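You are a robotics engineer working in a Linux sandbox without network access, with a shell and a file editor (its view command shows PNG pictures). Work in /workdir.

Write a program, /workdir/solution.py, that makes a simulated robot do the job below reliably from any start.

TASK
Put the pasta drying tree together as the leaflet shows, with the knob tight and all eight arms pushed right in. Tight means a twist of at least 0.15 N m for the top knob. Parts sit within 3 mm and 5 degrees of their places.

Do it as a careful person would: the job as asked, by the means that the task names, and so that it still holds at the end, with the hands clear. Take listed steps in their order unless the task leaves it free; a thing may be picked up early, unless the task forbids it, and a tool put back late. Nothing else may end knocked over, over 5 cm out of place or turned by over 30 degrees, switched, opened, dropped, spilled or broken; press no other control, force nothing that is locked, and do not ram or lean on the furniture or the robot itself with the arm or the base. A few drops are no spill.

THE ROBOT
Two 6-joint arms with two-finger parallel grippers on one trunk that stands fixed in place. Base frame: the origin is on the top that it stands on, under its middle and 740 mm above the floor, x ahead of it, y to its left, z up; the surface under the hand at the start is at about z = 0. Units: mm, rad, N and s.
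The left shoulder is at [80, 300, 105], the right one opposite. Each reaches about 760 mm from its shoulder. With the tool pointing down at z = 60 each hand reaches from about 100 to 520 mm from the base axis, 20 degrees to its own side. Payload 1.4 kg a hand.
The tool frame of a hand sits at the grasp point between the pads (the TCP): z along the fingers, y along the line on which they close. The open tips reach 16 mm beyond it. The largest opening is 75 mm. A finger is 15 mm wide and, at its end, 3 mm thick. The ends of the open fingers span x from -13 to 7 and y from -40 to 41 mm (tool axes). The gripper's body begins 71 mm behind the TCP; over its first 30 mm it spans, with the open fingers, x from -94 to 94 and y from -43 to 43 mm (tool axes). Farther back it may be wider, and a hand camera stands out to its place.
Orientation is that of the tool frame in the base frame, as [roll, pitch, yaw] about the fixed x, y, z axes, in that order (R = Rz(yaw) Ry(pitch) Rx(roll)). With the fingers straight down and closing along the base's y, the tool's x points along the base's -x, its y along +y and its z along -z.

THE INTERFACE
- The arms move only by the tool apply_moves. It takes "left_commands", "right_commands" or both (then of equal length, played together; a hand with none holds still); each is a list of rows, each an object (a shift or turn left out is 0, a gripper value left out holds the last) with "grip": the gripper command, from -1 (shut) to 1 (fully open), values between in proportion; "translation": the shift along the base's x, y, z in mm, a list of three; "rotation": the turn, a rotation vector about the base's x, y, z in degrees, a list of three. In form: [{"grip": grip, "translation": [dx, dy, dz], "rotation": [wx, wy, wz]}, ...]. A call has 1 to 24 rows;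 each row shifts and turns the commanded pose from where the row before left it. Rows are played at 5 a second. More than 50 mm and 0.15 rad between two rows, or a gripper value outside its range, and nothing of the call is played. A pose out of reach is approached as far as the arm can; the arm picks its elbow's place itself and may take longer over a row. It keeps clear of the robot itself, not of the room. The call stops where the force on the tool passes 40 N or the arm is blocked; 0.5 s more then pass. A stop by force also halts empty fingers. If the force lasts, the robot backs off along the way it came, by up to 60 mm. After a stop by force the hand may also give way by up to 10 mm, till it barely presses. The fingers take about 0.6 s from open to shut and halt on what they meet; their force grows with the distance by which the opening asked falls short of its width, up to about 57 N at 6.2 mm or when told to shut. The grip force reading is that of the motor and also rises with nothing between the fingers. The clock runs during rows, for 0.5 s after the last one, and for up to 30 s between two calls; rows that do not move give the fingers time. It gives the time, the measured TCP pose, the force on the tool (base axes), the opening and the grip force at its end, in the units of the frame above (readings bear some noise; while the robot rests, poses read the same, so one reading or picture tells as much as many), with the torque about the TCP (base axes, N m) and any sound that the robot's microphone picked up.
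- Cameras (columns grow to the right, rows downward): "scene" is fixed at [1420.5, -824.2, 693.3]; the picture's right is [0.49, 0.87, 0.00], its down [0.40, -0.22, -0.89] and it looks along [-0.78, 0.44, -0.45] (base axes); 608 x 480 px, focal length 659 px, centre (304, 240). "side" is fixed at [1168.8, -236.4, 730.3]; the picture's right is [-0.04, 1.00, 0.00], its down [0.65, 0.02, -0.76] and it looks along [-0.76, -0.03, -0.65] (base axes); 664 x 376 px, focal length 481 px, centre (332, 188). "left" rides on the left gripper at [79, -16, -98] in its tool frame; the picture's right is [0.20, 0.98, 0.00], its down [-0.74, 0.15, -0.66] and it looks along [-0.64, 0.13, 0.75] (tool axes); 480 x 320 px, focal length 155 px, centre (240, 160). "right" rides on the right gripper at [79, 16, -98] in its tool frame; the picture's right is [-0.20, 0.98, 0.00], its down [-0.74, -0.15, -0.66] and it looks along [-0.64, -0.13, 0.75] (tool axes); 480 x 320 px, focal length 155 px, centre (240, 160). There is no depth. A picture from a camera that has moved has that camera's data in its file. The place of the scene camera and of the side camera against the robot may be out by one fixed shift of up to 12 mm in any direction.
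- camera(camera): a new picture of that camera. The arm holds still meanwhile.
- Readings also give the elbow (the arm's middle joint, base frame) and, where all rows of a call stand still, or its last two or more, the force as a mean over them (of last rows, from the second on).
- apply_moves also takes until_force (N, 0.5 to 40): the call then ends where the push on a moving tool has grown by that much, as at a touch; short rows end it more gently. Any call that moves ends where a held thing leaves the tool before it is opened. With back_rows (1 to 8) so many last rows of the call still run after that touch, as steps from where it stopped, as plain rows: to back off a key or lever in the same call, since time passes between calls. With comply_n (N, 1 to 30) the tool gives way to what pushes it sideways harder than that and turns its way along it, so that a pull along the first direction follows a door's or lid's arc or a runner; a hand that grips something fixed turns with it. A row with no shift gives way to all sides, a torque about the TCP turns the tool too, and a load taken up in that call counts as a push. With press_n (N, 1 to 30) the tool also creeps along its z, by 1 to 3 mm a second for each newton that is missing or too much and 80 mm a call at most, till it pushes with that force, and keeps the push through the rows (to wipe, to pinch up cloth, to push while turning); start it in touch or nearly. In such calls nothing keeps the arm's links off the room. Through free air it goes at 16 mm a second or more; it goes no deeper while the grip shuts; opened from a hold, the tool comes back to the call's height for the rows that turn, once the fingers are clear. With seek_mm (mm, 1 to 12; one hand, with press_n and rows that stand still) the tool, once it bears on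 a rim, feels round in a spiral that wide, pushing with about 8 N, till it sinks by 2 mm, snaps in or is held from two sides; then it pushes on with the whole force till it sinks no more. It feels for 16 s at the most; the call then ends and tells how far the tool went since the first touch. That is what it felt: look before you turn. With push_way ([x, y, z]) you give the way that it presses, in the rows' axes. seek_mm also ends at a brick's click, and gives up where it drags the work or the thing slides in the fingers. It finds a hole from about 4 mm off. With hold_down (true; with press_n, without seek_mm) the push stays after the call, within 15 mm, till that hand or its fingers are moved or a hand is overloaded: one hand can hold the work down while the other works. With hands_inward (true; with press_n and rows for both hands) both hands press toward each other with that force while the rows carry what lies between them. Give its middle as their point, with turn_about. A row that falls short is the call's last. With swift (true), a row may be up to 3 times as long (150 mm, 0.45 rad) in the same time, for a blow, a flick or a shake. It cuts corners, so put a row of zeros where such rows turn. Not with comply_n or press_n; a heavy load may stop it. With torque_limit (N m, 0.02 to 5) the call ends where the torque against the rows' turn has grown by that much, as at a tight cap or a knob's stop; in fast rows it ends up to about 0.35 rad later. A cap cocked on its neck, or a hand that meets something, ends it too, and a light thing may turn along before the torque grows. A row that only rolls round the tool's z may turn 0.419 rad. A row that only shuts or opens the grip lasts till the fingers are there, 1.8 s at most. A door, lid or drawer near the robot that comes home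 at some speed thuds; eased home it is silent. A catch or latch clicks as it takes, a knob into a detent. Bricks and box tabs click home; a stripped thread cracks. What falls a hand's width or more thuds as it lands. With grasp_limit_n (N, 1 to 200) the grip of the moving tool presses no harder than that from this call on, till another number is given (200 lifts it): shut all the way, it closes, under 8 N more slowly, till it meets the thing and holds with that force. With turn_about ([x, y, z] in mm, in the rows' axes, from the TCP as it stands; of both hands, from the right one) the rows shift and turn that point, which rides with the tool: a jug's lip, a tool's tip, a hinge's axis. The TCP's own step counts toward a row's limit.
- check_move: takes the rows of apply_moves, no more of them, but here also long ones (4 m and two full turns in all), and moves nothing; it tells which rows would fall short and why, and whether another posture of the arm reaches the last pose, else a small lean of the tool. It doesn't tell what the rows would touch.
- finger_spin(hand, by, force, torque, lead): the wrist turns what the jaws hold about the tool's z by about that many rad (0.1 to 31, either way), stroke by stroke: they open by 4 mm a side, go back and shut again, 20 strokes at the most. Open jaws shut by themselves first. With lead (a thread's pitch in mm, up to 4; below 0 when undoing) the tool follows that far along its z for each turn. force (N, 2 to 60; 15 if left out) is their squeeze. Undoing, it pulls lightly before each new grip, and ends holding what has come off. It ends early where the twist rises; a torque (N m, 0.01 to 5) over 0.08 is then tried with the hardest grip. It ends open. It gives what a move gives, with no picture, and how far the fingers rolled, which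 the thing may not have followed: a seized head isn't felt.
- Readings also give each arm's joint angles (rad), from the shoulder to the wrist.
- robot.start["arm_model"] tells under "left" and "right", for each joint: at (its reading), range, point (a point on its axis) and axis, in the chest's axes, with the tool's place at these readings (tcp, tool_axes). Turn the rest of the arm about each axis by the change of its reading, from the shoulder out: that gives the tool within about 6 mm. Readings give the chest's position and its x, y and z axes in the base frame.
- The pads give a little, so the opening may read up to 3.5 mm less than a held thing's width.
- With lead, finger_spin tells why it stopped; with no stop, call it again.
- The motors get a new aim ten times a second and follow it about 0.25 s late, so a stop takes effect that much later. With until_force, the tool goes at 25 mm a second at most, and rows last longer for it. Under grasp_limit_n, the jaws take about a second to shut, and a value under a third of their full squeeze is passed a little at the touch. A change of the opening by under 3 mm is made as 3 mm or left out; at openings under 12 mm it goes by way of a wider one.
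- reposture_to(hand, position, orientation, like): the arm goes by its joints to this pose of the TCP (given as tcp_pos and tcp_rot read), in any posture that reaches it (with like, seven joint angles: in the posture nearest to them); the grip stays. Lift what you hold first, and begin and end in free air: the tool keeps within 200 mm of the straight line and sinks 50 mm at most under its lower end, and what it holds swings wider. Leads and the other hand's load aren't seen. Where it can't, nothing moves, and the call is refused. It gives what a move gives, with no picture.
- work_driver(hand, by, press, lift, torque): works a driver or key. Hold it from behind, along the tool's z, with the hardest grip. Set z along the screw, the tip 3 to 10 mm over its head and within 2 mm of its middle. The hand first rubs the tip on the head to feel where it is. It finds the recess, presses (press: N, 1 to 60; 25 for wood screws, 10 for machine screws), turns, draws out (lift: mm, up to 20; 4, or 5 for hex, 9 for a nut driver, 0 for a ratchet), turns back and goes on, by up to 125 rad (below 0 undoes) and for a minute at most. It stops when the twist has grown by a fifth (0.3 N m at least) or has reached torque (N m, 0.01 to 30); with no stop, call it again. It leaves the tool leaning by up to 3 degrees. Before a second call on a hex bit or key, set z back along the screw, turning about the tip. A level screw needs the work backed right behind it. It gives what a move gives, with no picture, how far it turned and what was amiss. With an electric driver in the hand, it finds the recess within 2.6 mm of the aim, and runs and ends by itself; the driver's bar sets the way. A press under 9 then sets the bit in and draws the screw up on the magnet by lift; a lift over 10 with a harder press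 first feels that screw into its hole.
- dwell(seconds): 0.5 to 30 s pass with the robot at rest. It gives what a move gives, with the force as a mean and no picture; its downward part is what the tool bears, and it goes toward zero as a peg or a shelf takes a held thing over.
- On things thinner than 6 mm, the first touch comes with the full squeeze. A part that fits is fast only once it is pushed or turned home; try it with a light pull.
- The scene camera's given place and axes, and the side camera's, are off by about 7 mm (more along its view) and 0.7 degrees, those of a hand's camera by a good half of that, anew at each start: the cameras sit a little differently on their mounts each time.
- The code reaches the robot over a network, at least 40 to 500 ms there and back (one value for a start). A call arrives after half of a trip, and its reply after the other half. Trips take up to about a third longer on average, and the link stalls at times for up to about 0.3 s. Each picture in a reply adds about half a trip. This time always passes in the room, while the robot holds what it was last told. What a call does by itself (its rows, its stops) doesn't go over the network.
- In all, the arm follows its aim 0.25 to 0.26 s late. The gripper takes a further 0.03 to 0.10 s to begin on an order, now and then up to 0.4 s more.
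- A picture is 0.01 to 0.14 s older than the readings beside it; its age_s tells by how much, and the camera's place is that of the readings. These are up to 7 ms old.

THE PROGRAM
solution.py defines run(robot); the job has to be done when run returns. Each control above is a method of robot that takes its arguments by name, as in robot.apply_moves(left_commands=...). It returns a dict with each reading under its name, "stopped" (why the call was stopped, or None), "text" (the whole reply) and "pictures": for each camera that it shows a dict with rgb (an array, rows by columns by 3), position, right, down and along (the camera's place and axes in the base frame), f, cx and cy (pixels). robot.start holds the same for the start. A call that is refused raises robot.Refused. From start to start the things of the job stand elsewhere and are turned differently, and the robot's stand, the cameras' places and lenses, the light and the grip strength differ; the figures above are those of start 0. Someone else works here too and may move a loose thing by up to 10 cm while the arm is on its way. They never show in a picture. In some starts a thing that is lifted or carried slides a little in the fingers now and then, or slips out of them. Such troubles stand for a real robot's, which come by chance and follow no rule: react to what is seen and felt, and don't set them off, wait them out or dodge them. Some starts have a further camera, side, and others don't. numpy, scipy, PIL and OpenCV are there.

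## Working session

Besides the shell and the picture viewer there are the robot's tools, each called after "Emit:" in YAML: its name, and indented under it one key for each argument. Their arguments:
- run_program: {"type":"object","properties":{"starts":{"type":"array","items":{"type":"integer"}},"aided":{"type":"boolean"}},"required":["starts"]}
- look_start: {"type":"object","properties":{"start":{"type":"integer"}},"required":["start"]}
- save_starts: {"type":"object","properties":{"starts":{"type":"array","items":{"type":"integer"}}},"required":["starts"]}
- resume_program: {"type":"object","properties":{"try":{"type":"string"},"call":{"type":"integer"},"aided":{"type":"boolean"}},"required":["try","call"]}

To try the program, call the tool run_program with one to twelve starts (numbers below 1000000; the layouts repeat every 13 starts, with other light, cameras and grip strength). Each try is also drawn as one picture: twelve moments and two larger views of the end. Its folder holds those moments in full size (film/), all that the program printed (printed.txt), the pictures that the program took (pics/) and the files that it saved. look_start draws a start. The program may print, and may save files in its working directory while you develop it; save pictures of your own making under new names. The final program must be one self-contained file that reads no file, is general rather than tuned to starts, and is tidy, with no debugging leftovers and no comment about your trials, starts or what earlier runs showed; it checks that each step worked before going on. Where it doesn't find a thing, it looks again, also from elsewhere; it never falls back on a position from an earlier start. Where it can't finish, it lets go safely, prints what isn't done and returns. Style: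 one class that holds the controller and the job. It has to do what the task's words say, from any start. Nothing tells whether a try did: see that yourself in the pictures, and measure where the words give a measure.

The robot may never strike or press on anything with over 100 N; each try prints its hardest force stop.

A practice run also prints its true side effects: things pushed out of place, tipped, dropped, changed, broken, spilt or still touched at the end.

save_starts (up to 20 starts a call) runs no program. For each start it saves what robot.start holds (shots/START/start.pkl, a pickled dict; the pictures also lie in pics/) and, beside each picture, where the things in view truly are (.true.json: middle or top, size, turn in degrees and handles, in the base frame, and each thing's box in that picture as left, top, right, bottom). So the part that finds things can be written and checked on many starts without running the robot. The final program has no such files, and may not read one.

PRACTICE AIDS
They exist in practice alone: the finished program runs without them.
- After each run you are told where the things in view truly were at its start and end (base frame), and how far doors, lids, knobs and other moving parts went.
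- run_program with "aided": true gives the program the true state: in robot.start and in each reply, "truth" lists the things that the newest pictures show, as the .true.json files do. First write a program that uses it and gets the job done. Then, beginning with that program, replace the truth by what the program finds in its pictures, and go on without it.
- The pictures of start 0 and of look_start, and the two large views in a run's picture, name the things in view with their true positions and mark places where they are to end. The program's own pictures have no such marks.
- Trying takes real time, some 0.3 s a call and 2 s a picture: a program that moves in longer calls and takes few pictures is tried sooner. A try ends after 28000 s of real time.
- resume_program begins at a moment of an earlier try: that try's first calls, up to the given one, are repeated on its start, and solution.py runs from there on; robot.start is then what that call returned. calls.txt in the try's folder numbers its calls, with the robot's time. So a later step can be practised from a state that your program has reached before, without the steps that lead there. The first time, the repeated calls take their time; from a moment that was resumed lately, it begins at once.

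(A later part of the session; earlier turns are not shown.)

```bash
cd /workdir && cat src/room.py; cat src/dev.py; cat tmp/fake.py
```

```text
# ---------------------------------------------------------------- where the arms can go

JOINT_REACH = np.array([450, 420, 330, 240, 180, 110.0])


class Room:
    """The table, what stands on it besides the parts, and the free ways between these."""

    CELL, CORNER, CELLS, TALLEST = 10.0, np.array([-400.0, -1100.0, 0.0]), (140, 160), 290
    FOOTPRINTS = (((0, 0), 75), (BASE['left'][:2], 125), (BASE['right'][:2], 125))
    LEEWAY, ELBOW_ROOM = 5 * DEG, 16

    def __init__(self, world, rng):
        self.world, self.rng = world, rng
        self.views, self.refused = [], {hand: [] for hand in HANDS}
        self.forgive()
        self.cells = self.CORNER[:2] + self.CELL * np.indices(self.CELLS).transpose(1, 2, 0)
        self.table, self.wall = np.zeros(self.CELLS), (EX, -200.0)
        self.set_heights(np.full(self.CELLS, self.TALLEST))

    def forgive(self):
        """Forgets the postures in which a step has failed, and the extra room that the arms had to give each other."""
        self.shunned, self.elbow_room = {hand: [] for hand in HANDS}, self.ELBOW_ROOM

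    def set_heights(self, heights):
        self.heights = heights
        filled = (np.arange(40) * self.CELL <= heights[..., None]) & (heights[..., None] > 0)
        self.space = (ndimage.distance_transform_edt(~filled, self.CELL) - self.CELL).astype(np.float32)

    def lookup(self, field, points):
        cells = (points - self.CORNER[:field.ndim]) / self.CELL
        return ndimage.map_coordinates(field, np.moveaxis(cells, -1, 0), order=1, mode='nearest')

    def note(self, name, picture):
        """Keeps what a picture tells of free space: wherever table or wood shows, nothing else stands."""
        table = picture.colours['table'] > 0.5
        other = (~table & (picture.colours['wood'] < 0.5)).astype(np.uint8)
        broad = cv2.morphologyEx(other, cv2.MORPH_OPEN, np.ones((5, 5)))
        drawn = cv2.morphologyEx(broad & (picture.colours['robot'] < 0.5), cv2.MORPH_CLOSE, np.ones((21, 21)))
        free = table | ((broad | drawn) == 0)
        coarse = np.stack(np.meshgrid(*[np.arange(0, n, 4) for n in picture.size]), -1)
        rays = unit(np.concatenate([coarse - picture.centre, np.full(coarse.shape[:2] + (1,), picture.f)], -1))
        covered = self.world.screen(name, self.world.parts)(3000 * rays.reshape(-1, 3)).reshape(coarse.shape[:2])
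        covered = cv2.resize(covered.astype(np.uint8), None, fx=4, fy=4)[:picture.size[1], :picture.size[0]] > 0
        kinds = np.where(covered, 0, 1 + free + table).astype(np.uint8)
        self.views.append((name, self.world.joints.get(name), picture.f, picture.centre, kinds))

    def remap(self):
        """Carves the fixed obstacles and the table's outline out of all noted pictures."""
        levels = np.arange(0, self.TALLEST, 20)
        voxels = np.concatenate([np.repeat(self.cells[:, :, None], len(levels), 2),
                                 np.broadcast_to(levels[:, None], self.CELLS + (len(levels), 1))], -1)
        votes = np.zeros((4,) + voxels.shape[:3], np.int16)
        for name, q, f, centre, kinds in self.views:
            camera = self.world.cameras[name].pose
            seen = apply(inv(camera if q is None else self.world.arm(name, q)[0] @ camera), voxels)
            pixels = np.rint(centre + f * seen[..., :2] / np.maximum(seen[..., 2:], 1e-3))
            shown = (seen[..., 2] > 30) & np.all((pixels >= 0) & (pixels < kinds.shape[::-1]), -1)
            shown &= (norm(seen) < 750) | (q is None)
            kind = np.zeros(shown.shape, np.uint8)
            kind[shown] = kinds[tuple(pixels[shown].astype(int).T[::-1])]
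            votes += kind == np.arange(4)[:, None, None, None]
        blocked, wood, table = votes[1:]
        green = ndimage.binary_opening(table[..., 0] > 0.5 * (wood + blocked)[..., 0], np.ones((3, 3)))
        labels, _ = ndimage.label(ndimage.binary_closing(green, np.ones((5, 5))))
        near = labels[(norm(self.cells - [150, -150]) < 250) & (labels > 0)]
        top = np.zeros(self.CELLS, np.uint8)
        if len(near):
            top = cv2.fillConvexPoly(top, cv2.convexHull(np.argwhere(labels == np.bincount(near).argmax())[:, ::-1]
                                                         .astype(np.int32)), 1)
        standing = wood + table <= 0.2 * blocked
        spots = self.cells[top > 0]
        front = unit(np.linalg.eigh(np.cov(spots.T))[1][:, 0])
        front = min((rz(a)[:2, :2] @ front * np.sign(front[0]) for a in np.arange(-12, 13) * DEG),
                    key=lambda way: np.ptp(spots @ way))
        depth = self.cells @ front - min(spots @ front)
        own = np.any([norm(self.cells - centre) < radius for centre, radius in self.FOOTPRINTS], 0)
        solid = ndimage.binary_opening(standing[..., 0] & ~own & ((top > 0) | (depth < 400)), np.ones((5, 5)))
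        overhang = ndimage.binary_dilation(solid, np.ones((11, 11))) & ~own
        standing &= solid[..., None] | (overhang[..., None] & (blocked > 1))
        standing = ndimage.binary_opening(standing, np.ones((3, 3, 1)))
        heights = np.minimum((standing * (levels + 20)).max(2), self.TALLEST)
        self.wall = np.r_[front, 0], min(spots @ front)
        self.set_heights(heights)
        self.table = ndimage.distance_transform_edt((top > 0) & ~own & (heights == 0), self.CELL) - self.CELL

    def scene(self, skip=()):
        return [(part.shape, self.world.place(part)) for part in self.world.parts if part not in skip]

    @staticmethod
    def own_room(hand, frames, centres, radii, carried):
        """Distance to the robot's trunk and pole, and of the hand to its own arm."""
        base, front = BASE[hand], centres[:, :carried]
        room = [to_segment(centres, 0 * EZ, 68 * EZ) - 43 - radii,
                to_segment(centres, 25 * EX, np.array([-213.0, 0, 700])) - 28 - radii,
                to_segment(front, base, base + 87 * EZ) - 69 - radii[:carried],
                to_segment(front, frames[1][:, :3, 3], frames[2][:, :3, 3]) - 35 - radii[:carried],
                to_boxes(front - base, np.array([[(0, 0, 0), (35, 100, 20)]])) - 10 - radii[:carried]]
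        return np.hstack(room).min(1)

    def clearance(self, hand, q, opening, scene, held=None, others=()):
        """The room round an arm at these joint angles. held is (shape, pose in the tool), and others are more
        balls to keep from. With no scene, only the robot counts."""
        if len(q) > 400:
            return np.concatenate([self.clearance(hand, part, opening, scene, held, others)
                                   for part in np.array_split(q, len(q) // 400 + 1)])
        frames = chain(hand, q)
        groups = [(frames[6], hand_balls(hand, opening))] + ([(frames[6] @ held[1], held[0].balls)] if held else [])
        carried = sum(len(balls) for _, balls in groups)
        groups += [(frames[i], balls) for i, balls in LINK_BALLS.items()]
        centres = np.concatenate([carry(T, balls) for T, balls in groups], 1)
        radii = np.concatenate([balls[:, 3] for _, balls in groups])
        room = np.full(centres.shape[:2], 999.0)
        if scene is not None:
            room = np.min([centres[..., 2], self.lookup(self.space, centres) - 3,
                           centres @ self.wall[0] - self.wall[1] - 10], 0)
        flat, sizes, least = centres.reshape(-1, 3), np.tile(radii, len(q)), room.reshape(-1)
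        squares = dot(flat, flat)

        def within(middle, reach):
            return np.flatnonzero(squares - 2 * flat @ middle + middle @ middle < (sizes + reach + 45) ** 2)
        for shape, T in scene or ():
            near = within(apply(T, shape.middle), shape.radius)
            least[near] = np.minimum(least[near], to_boxes(apply(inv(T), flat[near]), shape.boxes))
        for at, extents in others:
            for some in np.array_split(np.arange(len(at)), len(at) // 24 + 1):
                middle = at[some].mean(0)
                near = within(middle, max(norm(at[some] - middle) + extents[some]) + self.elbow_room)
                apart = (distances(at[some], flat[near]) - extents[some, None]).min(0)
                least[near] = np.minimum(least[near], apart - self.elbow_room)
        room = np.minimum((room - radii).min(1), 3 * self.own_room(hand, frames, centres, radii, carried) - 3)
        for refused in self.refused[hand]:
            room = np.minimum(room, norm((q - refused) * JOINT_REACH) - 25)
        return np.minimum(room, 45)

    def route(self, hand, start, goal, free, margin=22.0):
        """Joint angles to go by, in straight stretches that keep clear; None if there is no way."""
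        ends = np.array([start, goal])
        at_ends = free(ends)

        def passable(a, b):
            q = np.linspace(a, b, int(norm((b - a) * JOINT_REACH) / 14) + 2)
            away = distances(q * JOINT_REACH, ends * JOINT_REACH)
            wanted = np.minimum(margin, (np.minimum(at_ends, 0.6 * at_ends) - 1.5 + 0.08 * away).min(1))
            return np.all(free(q[::5]) > wanted[::5]) and np.all(free(q) > wanted)
        if passable(start, goal):
            return ends
        for count, spread in ((150, 0.25), (400, 0.45), (900, 0.7)):
            share = np.clip(self.rng.uniform(-0.4, 1.4, (count, 1)), 0, 1)
            nodes = start + share * (goal - start) + spread * self.rng.uniform(0.3, 1.2, (count, 1)) * (
                self.rng.standard_normal((count, 6)) * [0.7, 0.7, 0.9, 1, 1, 1] - [0, 0.6, 0.4, 0, 0, 0])
            nodes = nodes[leeway(nodes) > 1.5 * self.LEEWAY]
            nodes = np.vstack([ends, nodes[free(nodes) > margin][:160]])
            lengths = distances(nodes * JOINT_REACH, nodes * JOINT_REACH) + 30
            proven = set()
            for _ in range(count):
                costs, before = dijkstra(lengths, indices=0, return_predecessors=True)
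                if np.isinf(costs[1]):
                    break
                path = [1]
                while path[-1]:
                    path.append(before[path[-1]])
                for step in zip(path, path[1:]):
                    if step not in proven and not passable(*nodes[list(step)]):
                        lengths[step] = lengths[step[::-1]] = 0
                        break
                    proven.add(step)
                else:
                    return nodes[path[::-1]]
        return None

    def viewpoints(self, hand, target, near, far, liking, count=9000):
        """Joint angles from which the hand's camera shows a point, best first. liking rates the camera's place."""
        rng, mount = self.rng, self.world.cameras[hand].pose
        away = unit(rng.standard_normal((count, 3)))
        away[:, 2] = np.abs(away[:, 2]) * 1.15 - 0.15
        away, distance = unit(away), rng.uniform(near, far, count)
        ray = unit(np.stack([rng.uniform(-0.8, 0.8, count), rng.uniform(-0.7, -0.3, count), np.ones(count)], 1))

        def frame(z, hint):
            x = unit(np.cross(hint, z))
            return pose(np.stack([x, np.cross(z, x), z], -1))
        camera = moved(frame(-away, rng.standard_normal((count, 3))) @ inv(frame(ray, EY)),
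                       target + away * distance[:, None])
        q = ik(hand, camera @ inv(mount))
        keep = leeway(q) > 1.6 * self.LEEWAY
        cost = (2 * (distance - near) / (far - near) + ray[:, 0] ** 2 - liking(away)
                + norm((q - self.world.joints[hand]) * JOINT_REACH) / 900)[keep]
        return q[keep][np.argsort(cost)]


import builtins, pickle, time, os, sys, traceback, copy
_f = open('log.txt', 'w')
np.set_printoptions(precision=2, suppress=True, linewidth=200, legacy='1.25')
def print(*a, **k): builtins.print(*a, file=_f, flush=True)
U = np.array([1, 1, 1, 57.3, 57.3, 57.3])
NAMES={'lower cross foot':'lower foot','upper cross foot':'upper foot','pasta tree post':'post','pale hub':'pale hub','dark hub':'dark hub','spacer collar':'collar','top knob':'knob','drying arm':'dowel'}

class Spy:
    """logs all calls"""
    def __init__(self, robot):
        self.robot = robot; self.start = robot.start; self.log = []; self.shots = []; self.plays = []; self.n = 0; self.truth = robot.start.get('truth'); self.owner = None; self.Refused = robot.Refused; self.t = 0; self.wall = 0
    def __getattr__(self, name):
        if name.startswith('__'): raise AttributeError(name)
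        def f(**kw):
            t0 = time.time(); r = getattr(self.robot, name)(**kw); self.n += 1; self.wall += time.time() - t0
            if r.get('truth'): self.truth = r['truth']
            self.t = r.get('time', self.t)
            self.log.append((self.n, name, {k: v for k, v in r.items() if k not in ('pictures', 'text')}))
            extra = [l for l in r['text'].split('\n') if l and not l.startswith(('left_', 'right_', 'time', 'chest', 'taken', 'every row')) and 'joints allow' not in l]
            if r.get('stopped') or (extra and name != 'camera'): print('  |', self.n, name, r.get('stopped'), extra)
            if name == 'camera':
                w = self.owner.world; p = r['pictures'][kw['camera']]
                self.shots.append(dict(p, rgb=cv2.imencode('.jpg', np.asarray(p['rgb'])[..., ::-1], [1, 93])[1], cam=kw['camera'], n=self.n, joints=dict(w.joints), opening=dict(w.opening), truth=r.get('truth')))
            return r
        return f

class DevPickler(pickle.Pickler):
    def persistent_id(self, o):
        if isinstance(o, type) and globals().get(o.__name__) is o and o.__name__ in ('Shape', 'Body', 'World', 'Room', 'Picture', 'Spy', 'Dev'): return o.__name__
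    def reducer_override(self, o):
        if type(o).__name__ in ('Shape', 'Body', 'World', 'Room', 'Picture'): return object.__new__, (type(o),), o.__dict__
        return NotImplemented
class DevUnpickler(pickle.Unpickler):
    def persistent_load(self, n): return globals()[n]

class Dev(Assembler):
    def __init__(self, robot):
        spy = Spy(robot); super().__init__(spy); spy.owner = self; self.t0 = time.time(); self.c0 = time.process_time()
    def say(self, *a):
        print('[%d #%d t=%.0f]' % (self.robot.n, len(self.robot.shots), self.robot.t), *a)
        if a[0] == 'STEP' and self.explored: self.checkpoint(self.robot.n)
    def look(self, *cameras):
        seen = set(); W = self.world
        for c in cameras:
            s = super().look(c); seen |= s; shot = self.robot.shots[-1]
            shot['camera'] = W.place(W.cameras[c]); shot['parts'] = [(p.name, W.place(p), p in s, W.fits.get(p)) for p in W.parts]
            for e in W.events: self.say('   event', c, *e)
        return seen
    def checkpoint(self, tag):
        state = {k: v for k, v in self.__dict__.items() if k not in ('robot', 'reply', 't0', 'c0')}
        R = self.room; keep = R.views, R.space; R.views, R.space = [None], None
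        G = {p.shape: p.shape.grasps for p in self.world.bodies if p.shape}
        for s in G: s.grasps = None
        with open(f'ck_{tag}.pkl', 'wb') as f: DevPickler(f).dump((state, self.robot.n))
        R.views, R.space = keep
        for s in G: s.grasps = G[s]
    def restore(self, path):
        fresh = self.world; state, n = DevUnpickler(open(path, 'rb')).load(); self.__dict__.update(state); self.robot.n = n
        for a, b in zip(self.world.bodies, fresh.bodies): a.shape = b.shape
        self.room.set_heights(self.room.heights)
    def save(self):
        self.say('END wall %.0f robot %.0f cpu %.0f' % (time.time() - self.t0, self.robot.wall, time.process_time() - self.c0))
        pickle.dump({'log': self.robot.log, 'shots': self.robot.shots, 'start': self.robot.start}, open('log.pkl', 'wb'))
    def true(self, name):
        return [(t['centre'], t['yaw'], t.get('tilt')) for t in self.robot.truth or () if NAMES.get(t['name']) == name]
    def truth_in(self, hub, socket):
        h = [t for t in self.robot.truth or () if NAMES.get(t['name']) == hub.name]
        if not h: return ''
        c = np.array(h[0]['centre']); e = (self.world.place(hub) @ socket @ shift(z=70))[:3, 3]
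        t = min((t for t in self.robot.truth if t['name'] == 'drying arm'), key=lambda t: norm(np.array(t['centre']) - e), default=None)
        return t and 'TRUE %.1f tilt %s' % (114 - norm(np.array(t['centre']) - c), t['tilt'])

RESUME = None
def run(robot):
    d = Dev(robot)
    try:
        if RESUME: d.restore(RESUME)
        d.assemble()
    except Exception:
        print(traceback.format_exc())
    finally:
        d.save()
"""Kinematic dry run: real survey pictures replayed, then perfect motion and sight."""
import sys,os,time,pickle,traceback
exec(open('/workdir/tools_dev.py').read())
exec(compile(''.join(open(f'/workdir/src/{f}.py').read() for f in ('control','job','knob','arms')),'asm','exec'))
def surveyed(s):
    L=load(f'031_start{s}' if s!=4 else '011_start4')
    class R: start=L['start']; Refused=KeyError
    d=Fake(R); W=d.world; c=f'/workdir/tmp/map{s}.npz'
    for cam in W.cameras:
        p=W.develop(cam,L['start']['pictures'][cam]); W.see(cam,p)
        if cam not in HANDS: d.room.note(cam,p)
    for sh in sorted(L['shots'][:-10],key=lambda sh:sh['cam'] in HANDS)+L['shots'][-10:]:
        p=replay(W,sh); W.see(sh['cam'],p)
        if sh['cam'] not in HANDS or any(sh is x for x in L['shots'][-10:]): d.room.note(sh['cam'],p)
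    d.room.remap(); d.explored=True
    if s==6: W.lay(W.part['knob'],shift(-146,61),sigmas(1,1))
    for h in HANDS: d.aim[h]=fk(h,W.joints[h])
    return d
class Fake(Assembler):
    t=0; verbose=False; least=99
    def say(self,*a):
        if self.verbose or a[0] in ('FETCH','FAILURE','site','TIGHTEN','brace','first turn','PAIR') : self.out.append(a)
        if self.verbose: print('[%.0f]'%self.t,*a,flush=True)
    def true(self,n): return ''
    def truth_in(self,*a): return ''
    def call(self,name,**k): return self.reply
    def play(self,hand,commands):
        self.t+=0.2*len(commands)+0.8*np.ceil(len(commands)/24)
        self.world.joints[hand]=commands[-1]; self.aim[hand]=fk(hand,commands[-1])
        k=self.world.part['knob']; self.reply=dict(self.reply); self.reply[hand+'_moment']=[0,0,0.9*(k.fitted and k.pose[2,3]<292)]; self.reply[OTHER[hand]+'_moment']=[0,0,0]
        if leeway(commands).min()<1.2*DEG: self.out.append(('LIMIT',hand,np.round(commands[leeway(commands).argmin()]/DEG)))
    def effort(self,hand,q): return 0*q
    def track(self,hand,r): return r
    def settle(self,hand,T,*a,**k): self.t+=5.5; self.world.joints[hand]=self.world.readings_for(hand,T); self.aim[hand]=fk(hand,self.world.joints[hand])
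    def take(self,hand,part,grasp,width,*a): self.w=width; super().take(hand,part,grasp,width,*a)
    def screw(self,*a): self.w=34; super().screw(*a)
    def grip(self,hand,o,force=200): self.t+=2; self.world.opening[hand]=o or self.w; return o or self.w
    def look(self,*cams):
        self.t+=0.6*len(cams); W=self.world
        for h,d in self.held.items():
            if d and d.name=='dowel' and getattr(self,'sock',None):
                X=inv(self.mouth(self.sock))@W.place(d); deep=85-X[2,3]
                if deep>17 and norm(X[:2,3])<5: f=W.part['lower foot']; f.pose=moved(f.pose,-(deep-17)*self.mouth(self.sock)[:3,2])
        return set(W.parts)
    def plant(self,hand,socket): self.sock=socket; super().plant(hand,socket); self.sock=None
    def watch(self,*a):
        c=super().watch(*a)
        if len(c)<2: self.out.append(('unwatched',self.held[c[0]].name))
        return c
def brief(a):
    if a[0]=='FETCH': return f"{a[1]}:{a[3][0]}{a[2][6:]}"+(f"/{a[4][7:]}" if a[5] else '')
    if a[0]=='PAIR': return 'P'+a[1][a[2]][0]
    return ' '.join(str(x) for x in a)
if __name__=='__main__':
    np.set_printoptions(legacy='1.25')
    for s in [int(a) for a in sys.argv[1:] if a!='-v'] or (0,1,2,3,4,5,6,7,8,9,10,11,25):
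        t0=time.time(); Fake.verbose='-v' in sys.argv; d=surveyed(s); d.out=[]
        try: d.assemble()
        except Exception: traceback.print_exc()
        print('==',s,'cpu %.0f robot %.0f'%(time.time()-t0,d.t),' | '.join(map(brief,d.out)),flush=True)
```

```bash
cd /workdir && cat src/control.py
```

```text
# ---------------------------------------------------------------- the controller and the job

class Failure(Exception):
    """A step didn't work."""


class NoWay(Failure):
    """An arm can't get to where it is wanted."""


# A part's seat is a pose in its base's frame. Coming from above, it meets the base at the height of the mouth when
# it is still depth above that seat, and passes over the base from clear on. Seated, it can turn by play degrees.
Joint = namedtuple('Joint', 'base seat mouth depth clear play')


class Assembler:
    """Drives the two arms and builds the tree."""

    JOINTS = {'upper foot': Joint('lower foot', rz(np.pi / 2), 30, 30, 30, (0, 0, 0.3)),
              'post': Joint('upper foot', shift(z=2), 30, 28, 28, (1, 1, 0.4)),
              'pale hub': Joint('post', shift(z=208), 290, 82, 92, (0.2, 0.2, 0.5)),
              'collar': Joint('post', shift(z=234), 290, 56, 66, (0, 0, 0)),
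              'dark hub': Joint('post', shift(z=264) @ rz(np.pi / 4), 290, 26, 36, (0.2, 0.2, 0.5)),
              'knob': Joint('post', shift(z=298), 300, 2, 10, (0.2, 0.2, 0))}
    TRIES = 8

    DITHER = np.repeat([1.55, -1.42, 1.29, -1.17, 1.05, -0.94, 0.83, -0.72, 0.6, -0.45, 0, 0], 2)[:-1]
    DITHER_WAYS = np.array([1, 1, -1, 1, -1, 1])
    PARKED = {hand: np.array([(azimuth, shoulder, 65, 72, 0, 0) for shoulder in (-12, -30) for azimuth in ways]) * DEG
              for hand, ways in zip(HANDS, ((10, 30), (-25, -10, -40)))}
    STATIONS = {'right': ((-30, -1), (0, -1), (30, -1), (25, 1), (-10, 1), (-45, 1)),
                'left': ((-70, -1), (-40, -1), (-10, -1), (20, -1))}

    def __init__(self, robot):
        self.robot, self.reply = robot, robot.start
        self.rng = np.random.default_rng(0)
        self.world = World(robot.start, self.rng)
        self.room = Room(self.world, self.rng)
        self.aim = {hand: read_pose(robot.start, hand) for hand in HANDS}
        self.sag = {hand: np.zeros(6) for hand in HANDS}
        self.held, self.width = dict.fromkeys(HANDS), {}
        self.bracing = self.working = self.site = None
        self.arms = dict.fromkeys((hub, i) for hub in ('pale hub', 'dark hub') for i in range(4))
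        self.explored = self.tight = self.checked = False

    # ------------------------------------------------------------ moving

    def call(self, name, **arguments):
        try:
            self.reply = getattr(self.robot, name)(**arguments)
        except self.robot.Refused as refused:
            raise Failure(str(refused)) from refused
        for hand in HANDS:
            self.world.read(hand, ik(hand, read_pose(self.reply, hand)))
            self.world.opening[hand] = self.reply[hand + '_gripper_width']
        return self.reply

    def rows(self, hand, commands):
        poses = np.concatenate([self.aim[hand][None], fk(hand, commands)])
        turns = rotvec(poses[1:] @ inv(poses[:-1])) / DEG
        return {hand + '_commands': [{'translation': step.tolist(), 'rotation': turn.tolist()}
                                     for step, turn in zip(np.diff(poses[:, :3, 3], axis=0), turns)]}

    def play(self, hand, commands):
        """Plays joint commands, one for each row; long steps are split."""
        q = np.vstack([ik(hand, self.aim[hand]), np.clip(commands, Q_LOW + 0.02, Q_HIGH - 0.02)])
        far, turn = gap(fk(hand, q[:-1]), fk(hand, q[1:]))
        splits = np.ceil(np.maximum(far / 46, turn / 0.138) + 1e-9)
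        times = np.concatenate([i + np.arange(1, n + 1) / n for i, n in enumerate(splits)])
        q = np.array([np.interp(times, np.arange(len(q)), joint) for joint in q.T]).T
        for first in range(0, len(q), 24):
            batch = q[first:first + 24]
            self.vet(hand, batch)
            reply = self.call('apply_moves', **self.rows(hand, batch))
            halted = reply['stopped'] or ('out of reach' in reply['text'] and 'out of reach')
            self.aim[hand] = read_pose(reply, hand) if halted else fk(hand, batch[-1])
            self.check_holds()
            if halted:
                raise Failure(f'a move was cut short ({halted})')

    def vet(self, hand, commands):
        """Asks the robot about moves that pass close to itself, and keeps farther from what it objects to."""
        world, room = self.world, self.room
        if room.clearance(hand, commands, world.opening[hand], None, others=[world.arm_balls(OTHER[hand])]).min() < 35:
            text = self.robot.check_move(**self.rows(hand, commands))['text']
            short = re.search(r'fall short: row (\d+)', text)
            if short:
                if 'other arm' in text:
                    room.elbow_room += 10
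                else:
                    room.refused[hand].append(ik(hand, world.arm(hand, commands[int(short.group(1)) - 1])[0]))
                raise NoWay(f'the {hand} arm would come too near the robot')

    def check_holds(self):
        for hand, part in self.held.items():
            if part and self.world.opening[hand] < self.width[hand] - 5:
                self.held[hand] = None
                self.world.lose(part)
                raise Failure(f'the {part.name} slipped out of the fingers')

    def effort(self, hand, q):
        """How far the command has to lie beyond the readings to carry the load."""
        frames, part, torque = chain(hand, q), self.held[hand], 0
        if part:
            torque = torques(frames, apply(frames[-1] @ part.pose, part.shape.middle), part.shape.weight * EZ)
        return SAG + self.sag[hand] + torque / STIFFNESS

    def track(self, hand, readings):
        """Commands that lead the readings by the joints' friction."""
        q = self.world.joints[hand]
        lead = np.clip((ik(hand, self.aim[hand]) - self.effort(hand, q) - q) / friction(hand, q), -1, 1)
        commands = []
        for wanted in readings:
            lead, q = np.clip(lead + (wanted - q) / (0.12 * DEG), -1, 1), wanted
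            commands.append(q + self.effort(hand, q) + friction(hand, q) * lead)
        return np.array(commands)

    def follow(self, hand, path, pace=42.0):
        """Goes through true joint angles, slowly at both ends."""
        readings = np.array([self.world.joints[hand]] + [self.world.readings_for(hand, T) for T in fk(hand, path[1:])])
        marks = np.r_[0, np.cumsum(norm(np.diff(readings, axis=0) * JOINT_REACH) + 1e-6)]
        stops = [0.0]
        while stops[-1] < marks[-1]:
            stops.append(stops[-1] + min(pace, 8 + stops[-1], 5 + 0.45 * (marks[-1] - stops[-1])))
        stops += [marks[-1]] * 2
        if marks[-1] > 0.5:
            self.play(hand, self.track(hand, np.array([np.interp(stops[1:], marks, joint) for joint in readings.T]).T))

    def slide(self, hand, *poses, pace=18.0):
        """Goes in straight lines through true tool poses."""
        stops = [self.world.place(hand)]
        for T in poses:
            stops += list(blend(stops[-1], T, np.linspace(0, 1, int(gap(stops[-1], T)[0] / 15) + 2)[1:]))
        self.follow(hand, ik(hand, np.array(stops)), pace)

    def back_out(self, hand, *poses):
        """Slides out of a tight place, and goes on if that is cut short."""
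        for _ in range(3):
            with suppress(Failure):
                return self.slide(hand, *poses)

    def settle(self, hand, T, rounds=1, point=(0, 0, 0), learning=0.6):
        """Brings a point on the tool to its place in a true pose, shaking the joints free of their friction."""
        for _ in range(rounds):
            wanted = self.world.readings_for(hand, T)
            shake = np.outer(self.DITHER, friction(hand, wanted) * self.DITHER_WAYS)
            self.play(hand, wanted + self.effort(hand, wanted) + shake)
            self.sag[hand] += learning * np.clip(wanted - self.world.joints[hand], -DEG, DEG)
            miss, turn = gap(self.world.place(hand) @ pose(p=point), T @ pose(p=point))
            if miss < 1 and turn < DEG / 2:
                break

    def approach(self, hand, T, way):
        """Comes to a true pose along a way, and on the last stretch makes up for what the arm lags."""
        self.slide(hand, moved(T, -1.5 * way), moved(T, -way))
        self.sag[hand] += np.clip(self.world.readings_for(hand, moved(T, -way)) - self.world.joints[hand], -DEG, DEG)
        self.slide(hand, T)

    def grip(self, hand, opening, force=200):
        self.call('apply_moves', **{hand + '_commands': [{'grip': float(np.clip(opening / 37.5 - 1, -1, 1))}] * 2},
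                  grasp_limit_n=force)
        return self.world.opening[hand]

    def posture(self, hand):
        return ik(hand, self.world.place(hand))

    def arm_at(self, hand, tools):
        """The balls of an arm and of what it holds, at these tool poses."""
        frames, part = chain(hand, ik(hand, tools)), self.held[hand]
        groups = [(tools, hand_balls(hand, 75))] + [(frames[i], balls) for i, balls in LINK_BALLS.items()]
        groups += [(tools @ part.pose, part.shape.balls)] if part else []
        return (np.vstack([carry(T, balls).reshape(-1, 3) for T, balls in groups]),
                np.concatenate([np.tile(balls[:, 3], len(tools)) for _, balls in groups]))

    def freedom(self, hand, reserved=()):
        """The room that an arm has at any joint angles, as things stand and with some balls reserved."""
        part, others = self.held[hand], [self.world.arm_balls(OTHER[hand]), *reserved]
        scene, held = self.room.scene([part]), part and (part.shape, part.pose)
        return lambda q: self.room.clearance(hand, q, self.world.opening[hand], scene, held, others)

    def go(self, hand, goal):
        """Goes to true joint angles by a free way."""
        for _ in range(4):
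            path = self.room.route(hand, self.posture(hand), goal, self.freedom(hand))
            if path is None:
                break
            self.sag[hand] *= np.exp(-norm(path[-1] - path[0]))
            with suppress(NoWay):
                return self.follow(hand, path)
        raise NoWay(f'there is no free way for the {hand} arm')

    def park(self, hand):
        """Draws an arm up and out of the other one's way."""
        self.go(hand, self.PARKED[hand][np.minimum(self.freedom(hand)(self.PARKED[hand]), 30).argmax()])

    def travel(self, hand, *tools):
        """Goes to the first of some tool poses; the other arm makes room for all of them, unless it is bracing."""
        q, other = ik(hand, np.array(tools)), OTHER[hand]
        self.working = hand, q[-1]
        part = self.held[hand]
        room = partial(self.room.clearance, hand, q, 75, None, part and (part.shape, part.pose))
        if self.bracing != other:
            if np.all(room([self.world.arm_balls(other)]) >= np.minimum(room(), 20)):
                with suppress(NoWay):
                    return self.go(hand, q[0])
            self.park(other)
        self.go(hand, q[0])

    # ------------------------------------------------------------ looking

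    def snap(self, camera):
        return self.world.develop(camera, self.robot.camera(camera=camera)['pictures'][camera])

    def look(self, *cameras):
        """Takes pictures; gives the parts that they show where these are thought to be."""
        return set().union(*(self.world.see(camera, self.snap(camera)) for camera in cameras))

    def expect(self, part, *cameras):
        """True if a part shows in its place. If it plainly isn't there, the step fails."""
        if any(part in self.look(*cameras) for _ in range(3)):
            return True
        if part.misses > 1:
            root = part.root()
            if not part.fitted:
                self.world.lose(root if root.misses > 1 and not root.fitted else part)
            raise Failure(f"the {part.name} isn't where it was")
        return False

    def view(self, hand, targets, near, far, liking, reserved=()):
        """Takes a hand's camera to where it shows these points, clear of reserved balls. True if it got there."""
        candidates = self.room.viewpoints(hand, targets.mean(0), near, far, liking)[:350]
        candidates = candidates[self.freedom(hand, reserved)(candidates) > 18][:40] if len(candidates) else candidates
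        shown = [self.world.shows(hand, T, targets) for T in fk(hand, candidates)]
        for i in np.argsort(np.arange(len(shown)) / 120 - np.array(shown))[:3]:
            if shown[i] >= 0.5:
                with suppress(NoWay):
                    self.go(hand, candidates[i])
                    return True
        return False

    def look_at(self, place, near=200, far=330):
        """Looks down on a place with the nearest hand that can. Gives the parts seen."""
        ring = place + 40 * rz(circle(6))[:, :3, 0]
        for hand in sorted(HANDS, key=lambda hand: norm(BASE[hand] - place) + 1000 * bool(self.held[hand])):
            if self.view(hand, ring, near, far, lambda away: 3 * away[:, 2]):
                return self.look(hand)
        return set()

    def locate(self, part):
        """Looks for a thing until its place is known: where it was last, at patches that weren't made out, and
        all over the table."""
        world, room, root = self.world, self.room, part.root()
        if root.found and root.misses < 2:
            return
        last = apply(world.place(root), root.shape.middle) * [1, 1, 0]
        self.look(*world.cameras)
        places = [np.r_[cell, 0] for cell in room.cells[::20, ::20][room.table[::20, ::20] > 0]]
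        hints = [hint for hints in world.hints.values() for hint in hints if room.lookup(room.table, hint[None, :2]) > 0]
        for place in [last] * root.play.any() + [p for some in (hints, places)
                                                 for p in sorted(some, key=lambda p: norm(p - last))]:
            if root.found and root.misses < 2:
                return
            self.say('SEARCH', root.name, place) #D
            self.look_at(place)
        if not root.found or root.misses > 1:
            raise Failure(f"the {root.name} isn't to be found")

    def rise(self, hand):
        """Goes up from the start, leaning the tool as the wrist needs it. An arm that is swung aside keeps its hand
        narrow and turned away from the middle of the table."""
        start, azimuth = read_pose(self.reply, hand), self.world.joints[hand][0]
        facing = rz(azimuth)
        heights = np.linspace(start[2, 3], 345, 12)
        lean = facing @ ry(-np.interp(heights, (start[2, 3], 250, 345), (0, 34, 55)) * DEG) @ inv(facing)
        commands = ik(hand, moved(lean @ pose(start[:3, :3]), start[:3, 3] + np.outer(heights - start[2, 3], EZ)))
        commands += azimuth * np.outer(ramp(np.arange(12), -1, 2), (0.15, 0, 0, 0, -0.16, -0.6))
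        self.grip(hand, 4)
        self.play(hand, np.vstack([commands[:1], commands, commands[-1:], commands[-1:]]))

    def chart(self, camera):
        picture = self.snap(camera)
        self.world.see(camera, picture)
        self.room.note(camera, picture)

    def explore(self):
        """Finds the parts and maps the table, sweeping each hand's camera over it from above all that stands there."""
        world = self.world
        for camera in world.cameras if not self.room.views else ():
            picture = world.develop(camera, self.robot.start['pictures'][camera])
            world.see(camera, picture)
            if camera not in HANDS:
                self.room.note(camera, picture)
        for hand in HANDS:
            if world.place(hand)[2, 3] < 300:
                self.rise(hand)
            self.grip(hand, 75)
        for camera in world.cameras:
            self.look(camera) if camera in HANDS else self.chart(camera)
        for hand, stations in self.STATIONS.items():
            for azimuth, side in stations:
                with suppress(NoWay):
                    goal = np.array([azimuth, 1, 72, 75, -29 * side, 108 * side]) * DEG
                    self.follow(hand, np.array([self.posture(hand), goal]), 60)
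                    self.chart(hand)
        self.room.remap()
        self.explored = True
```

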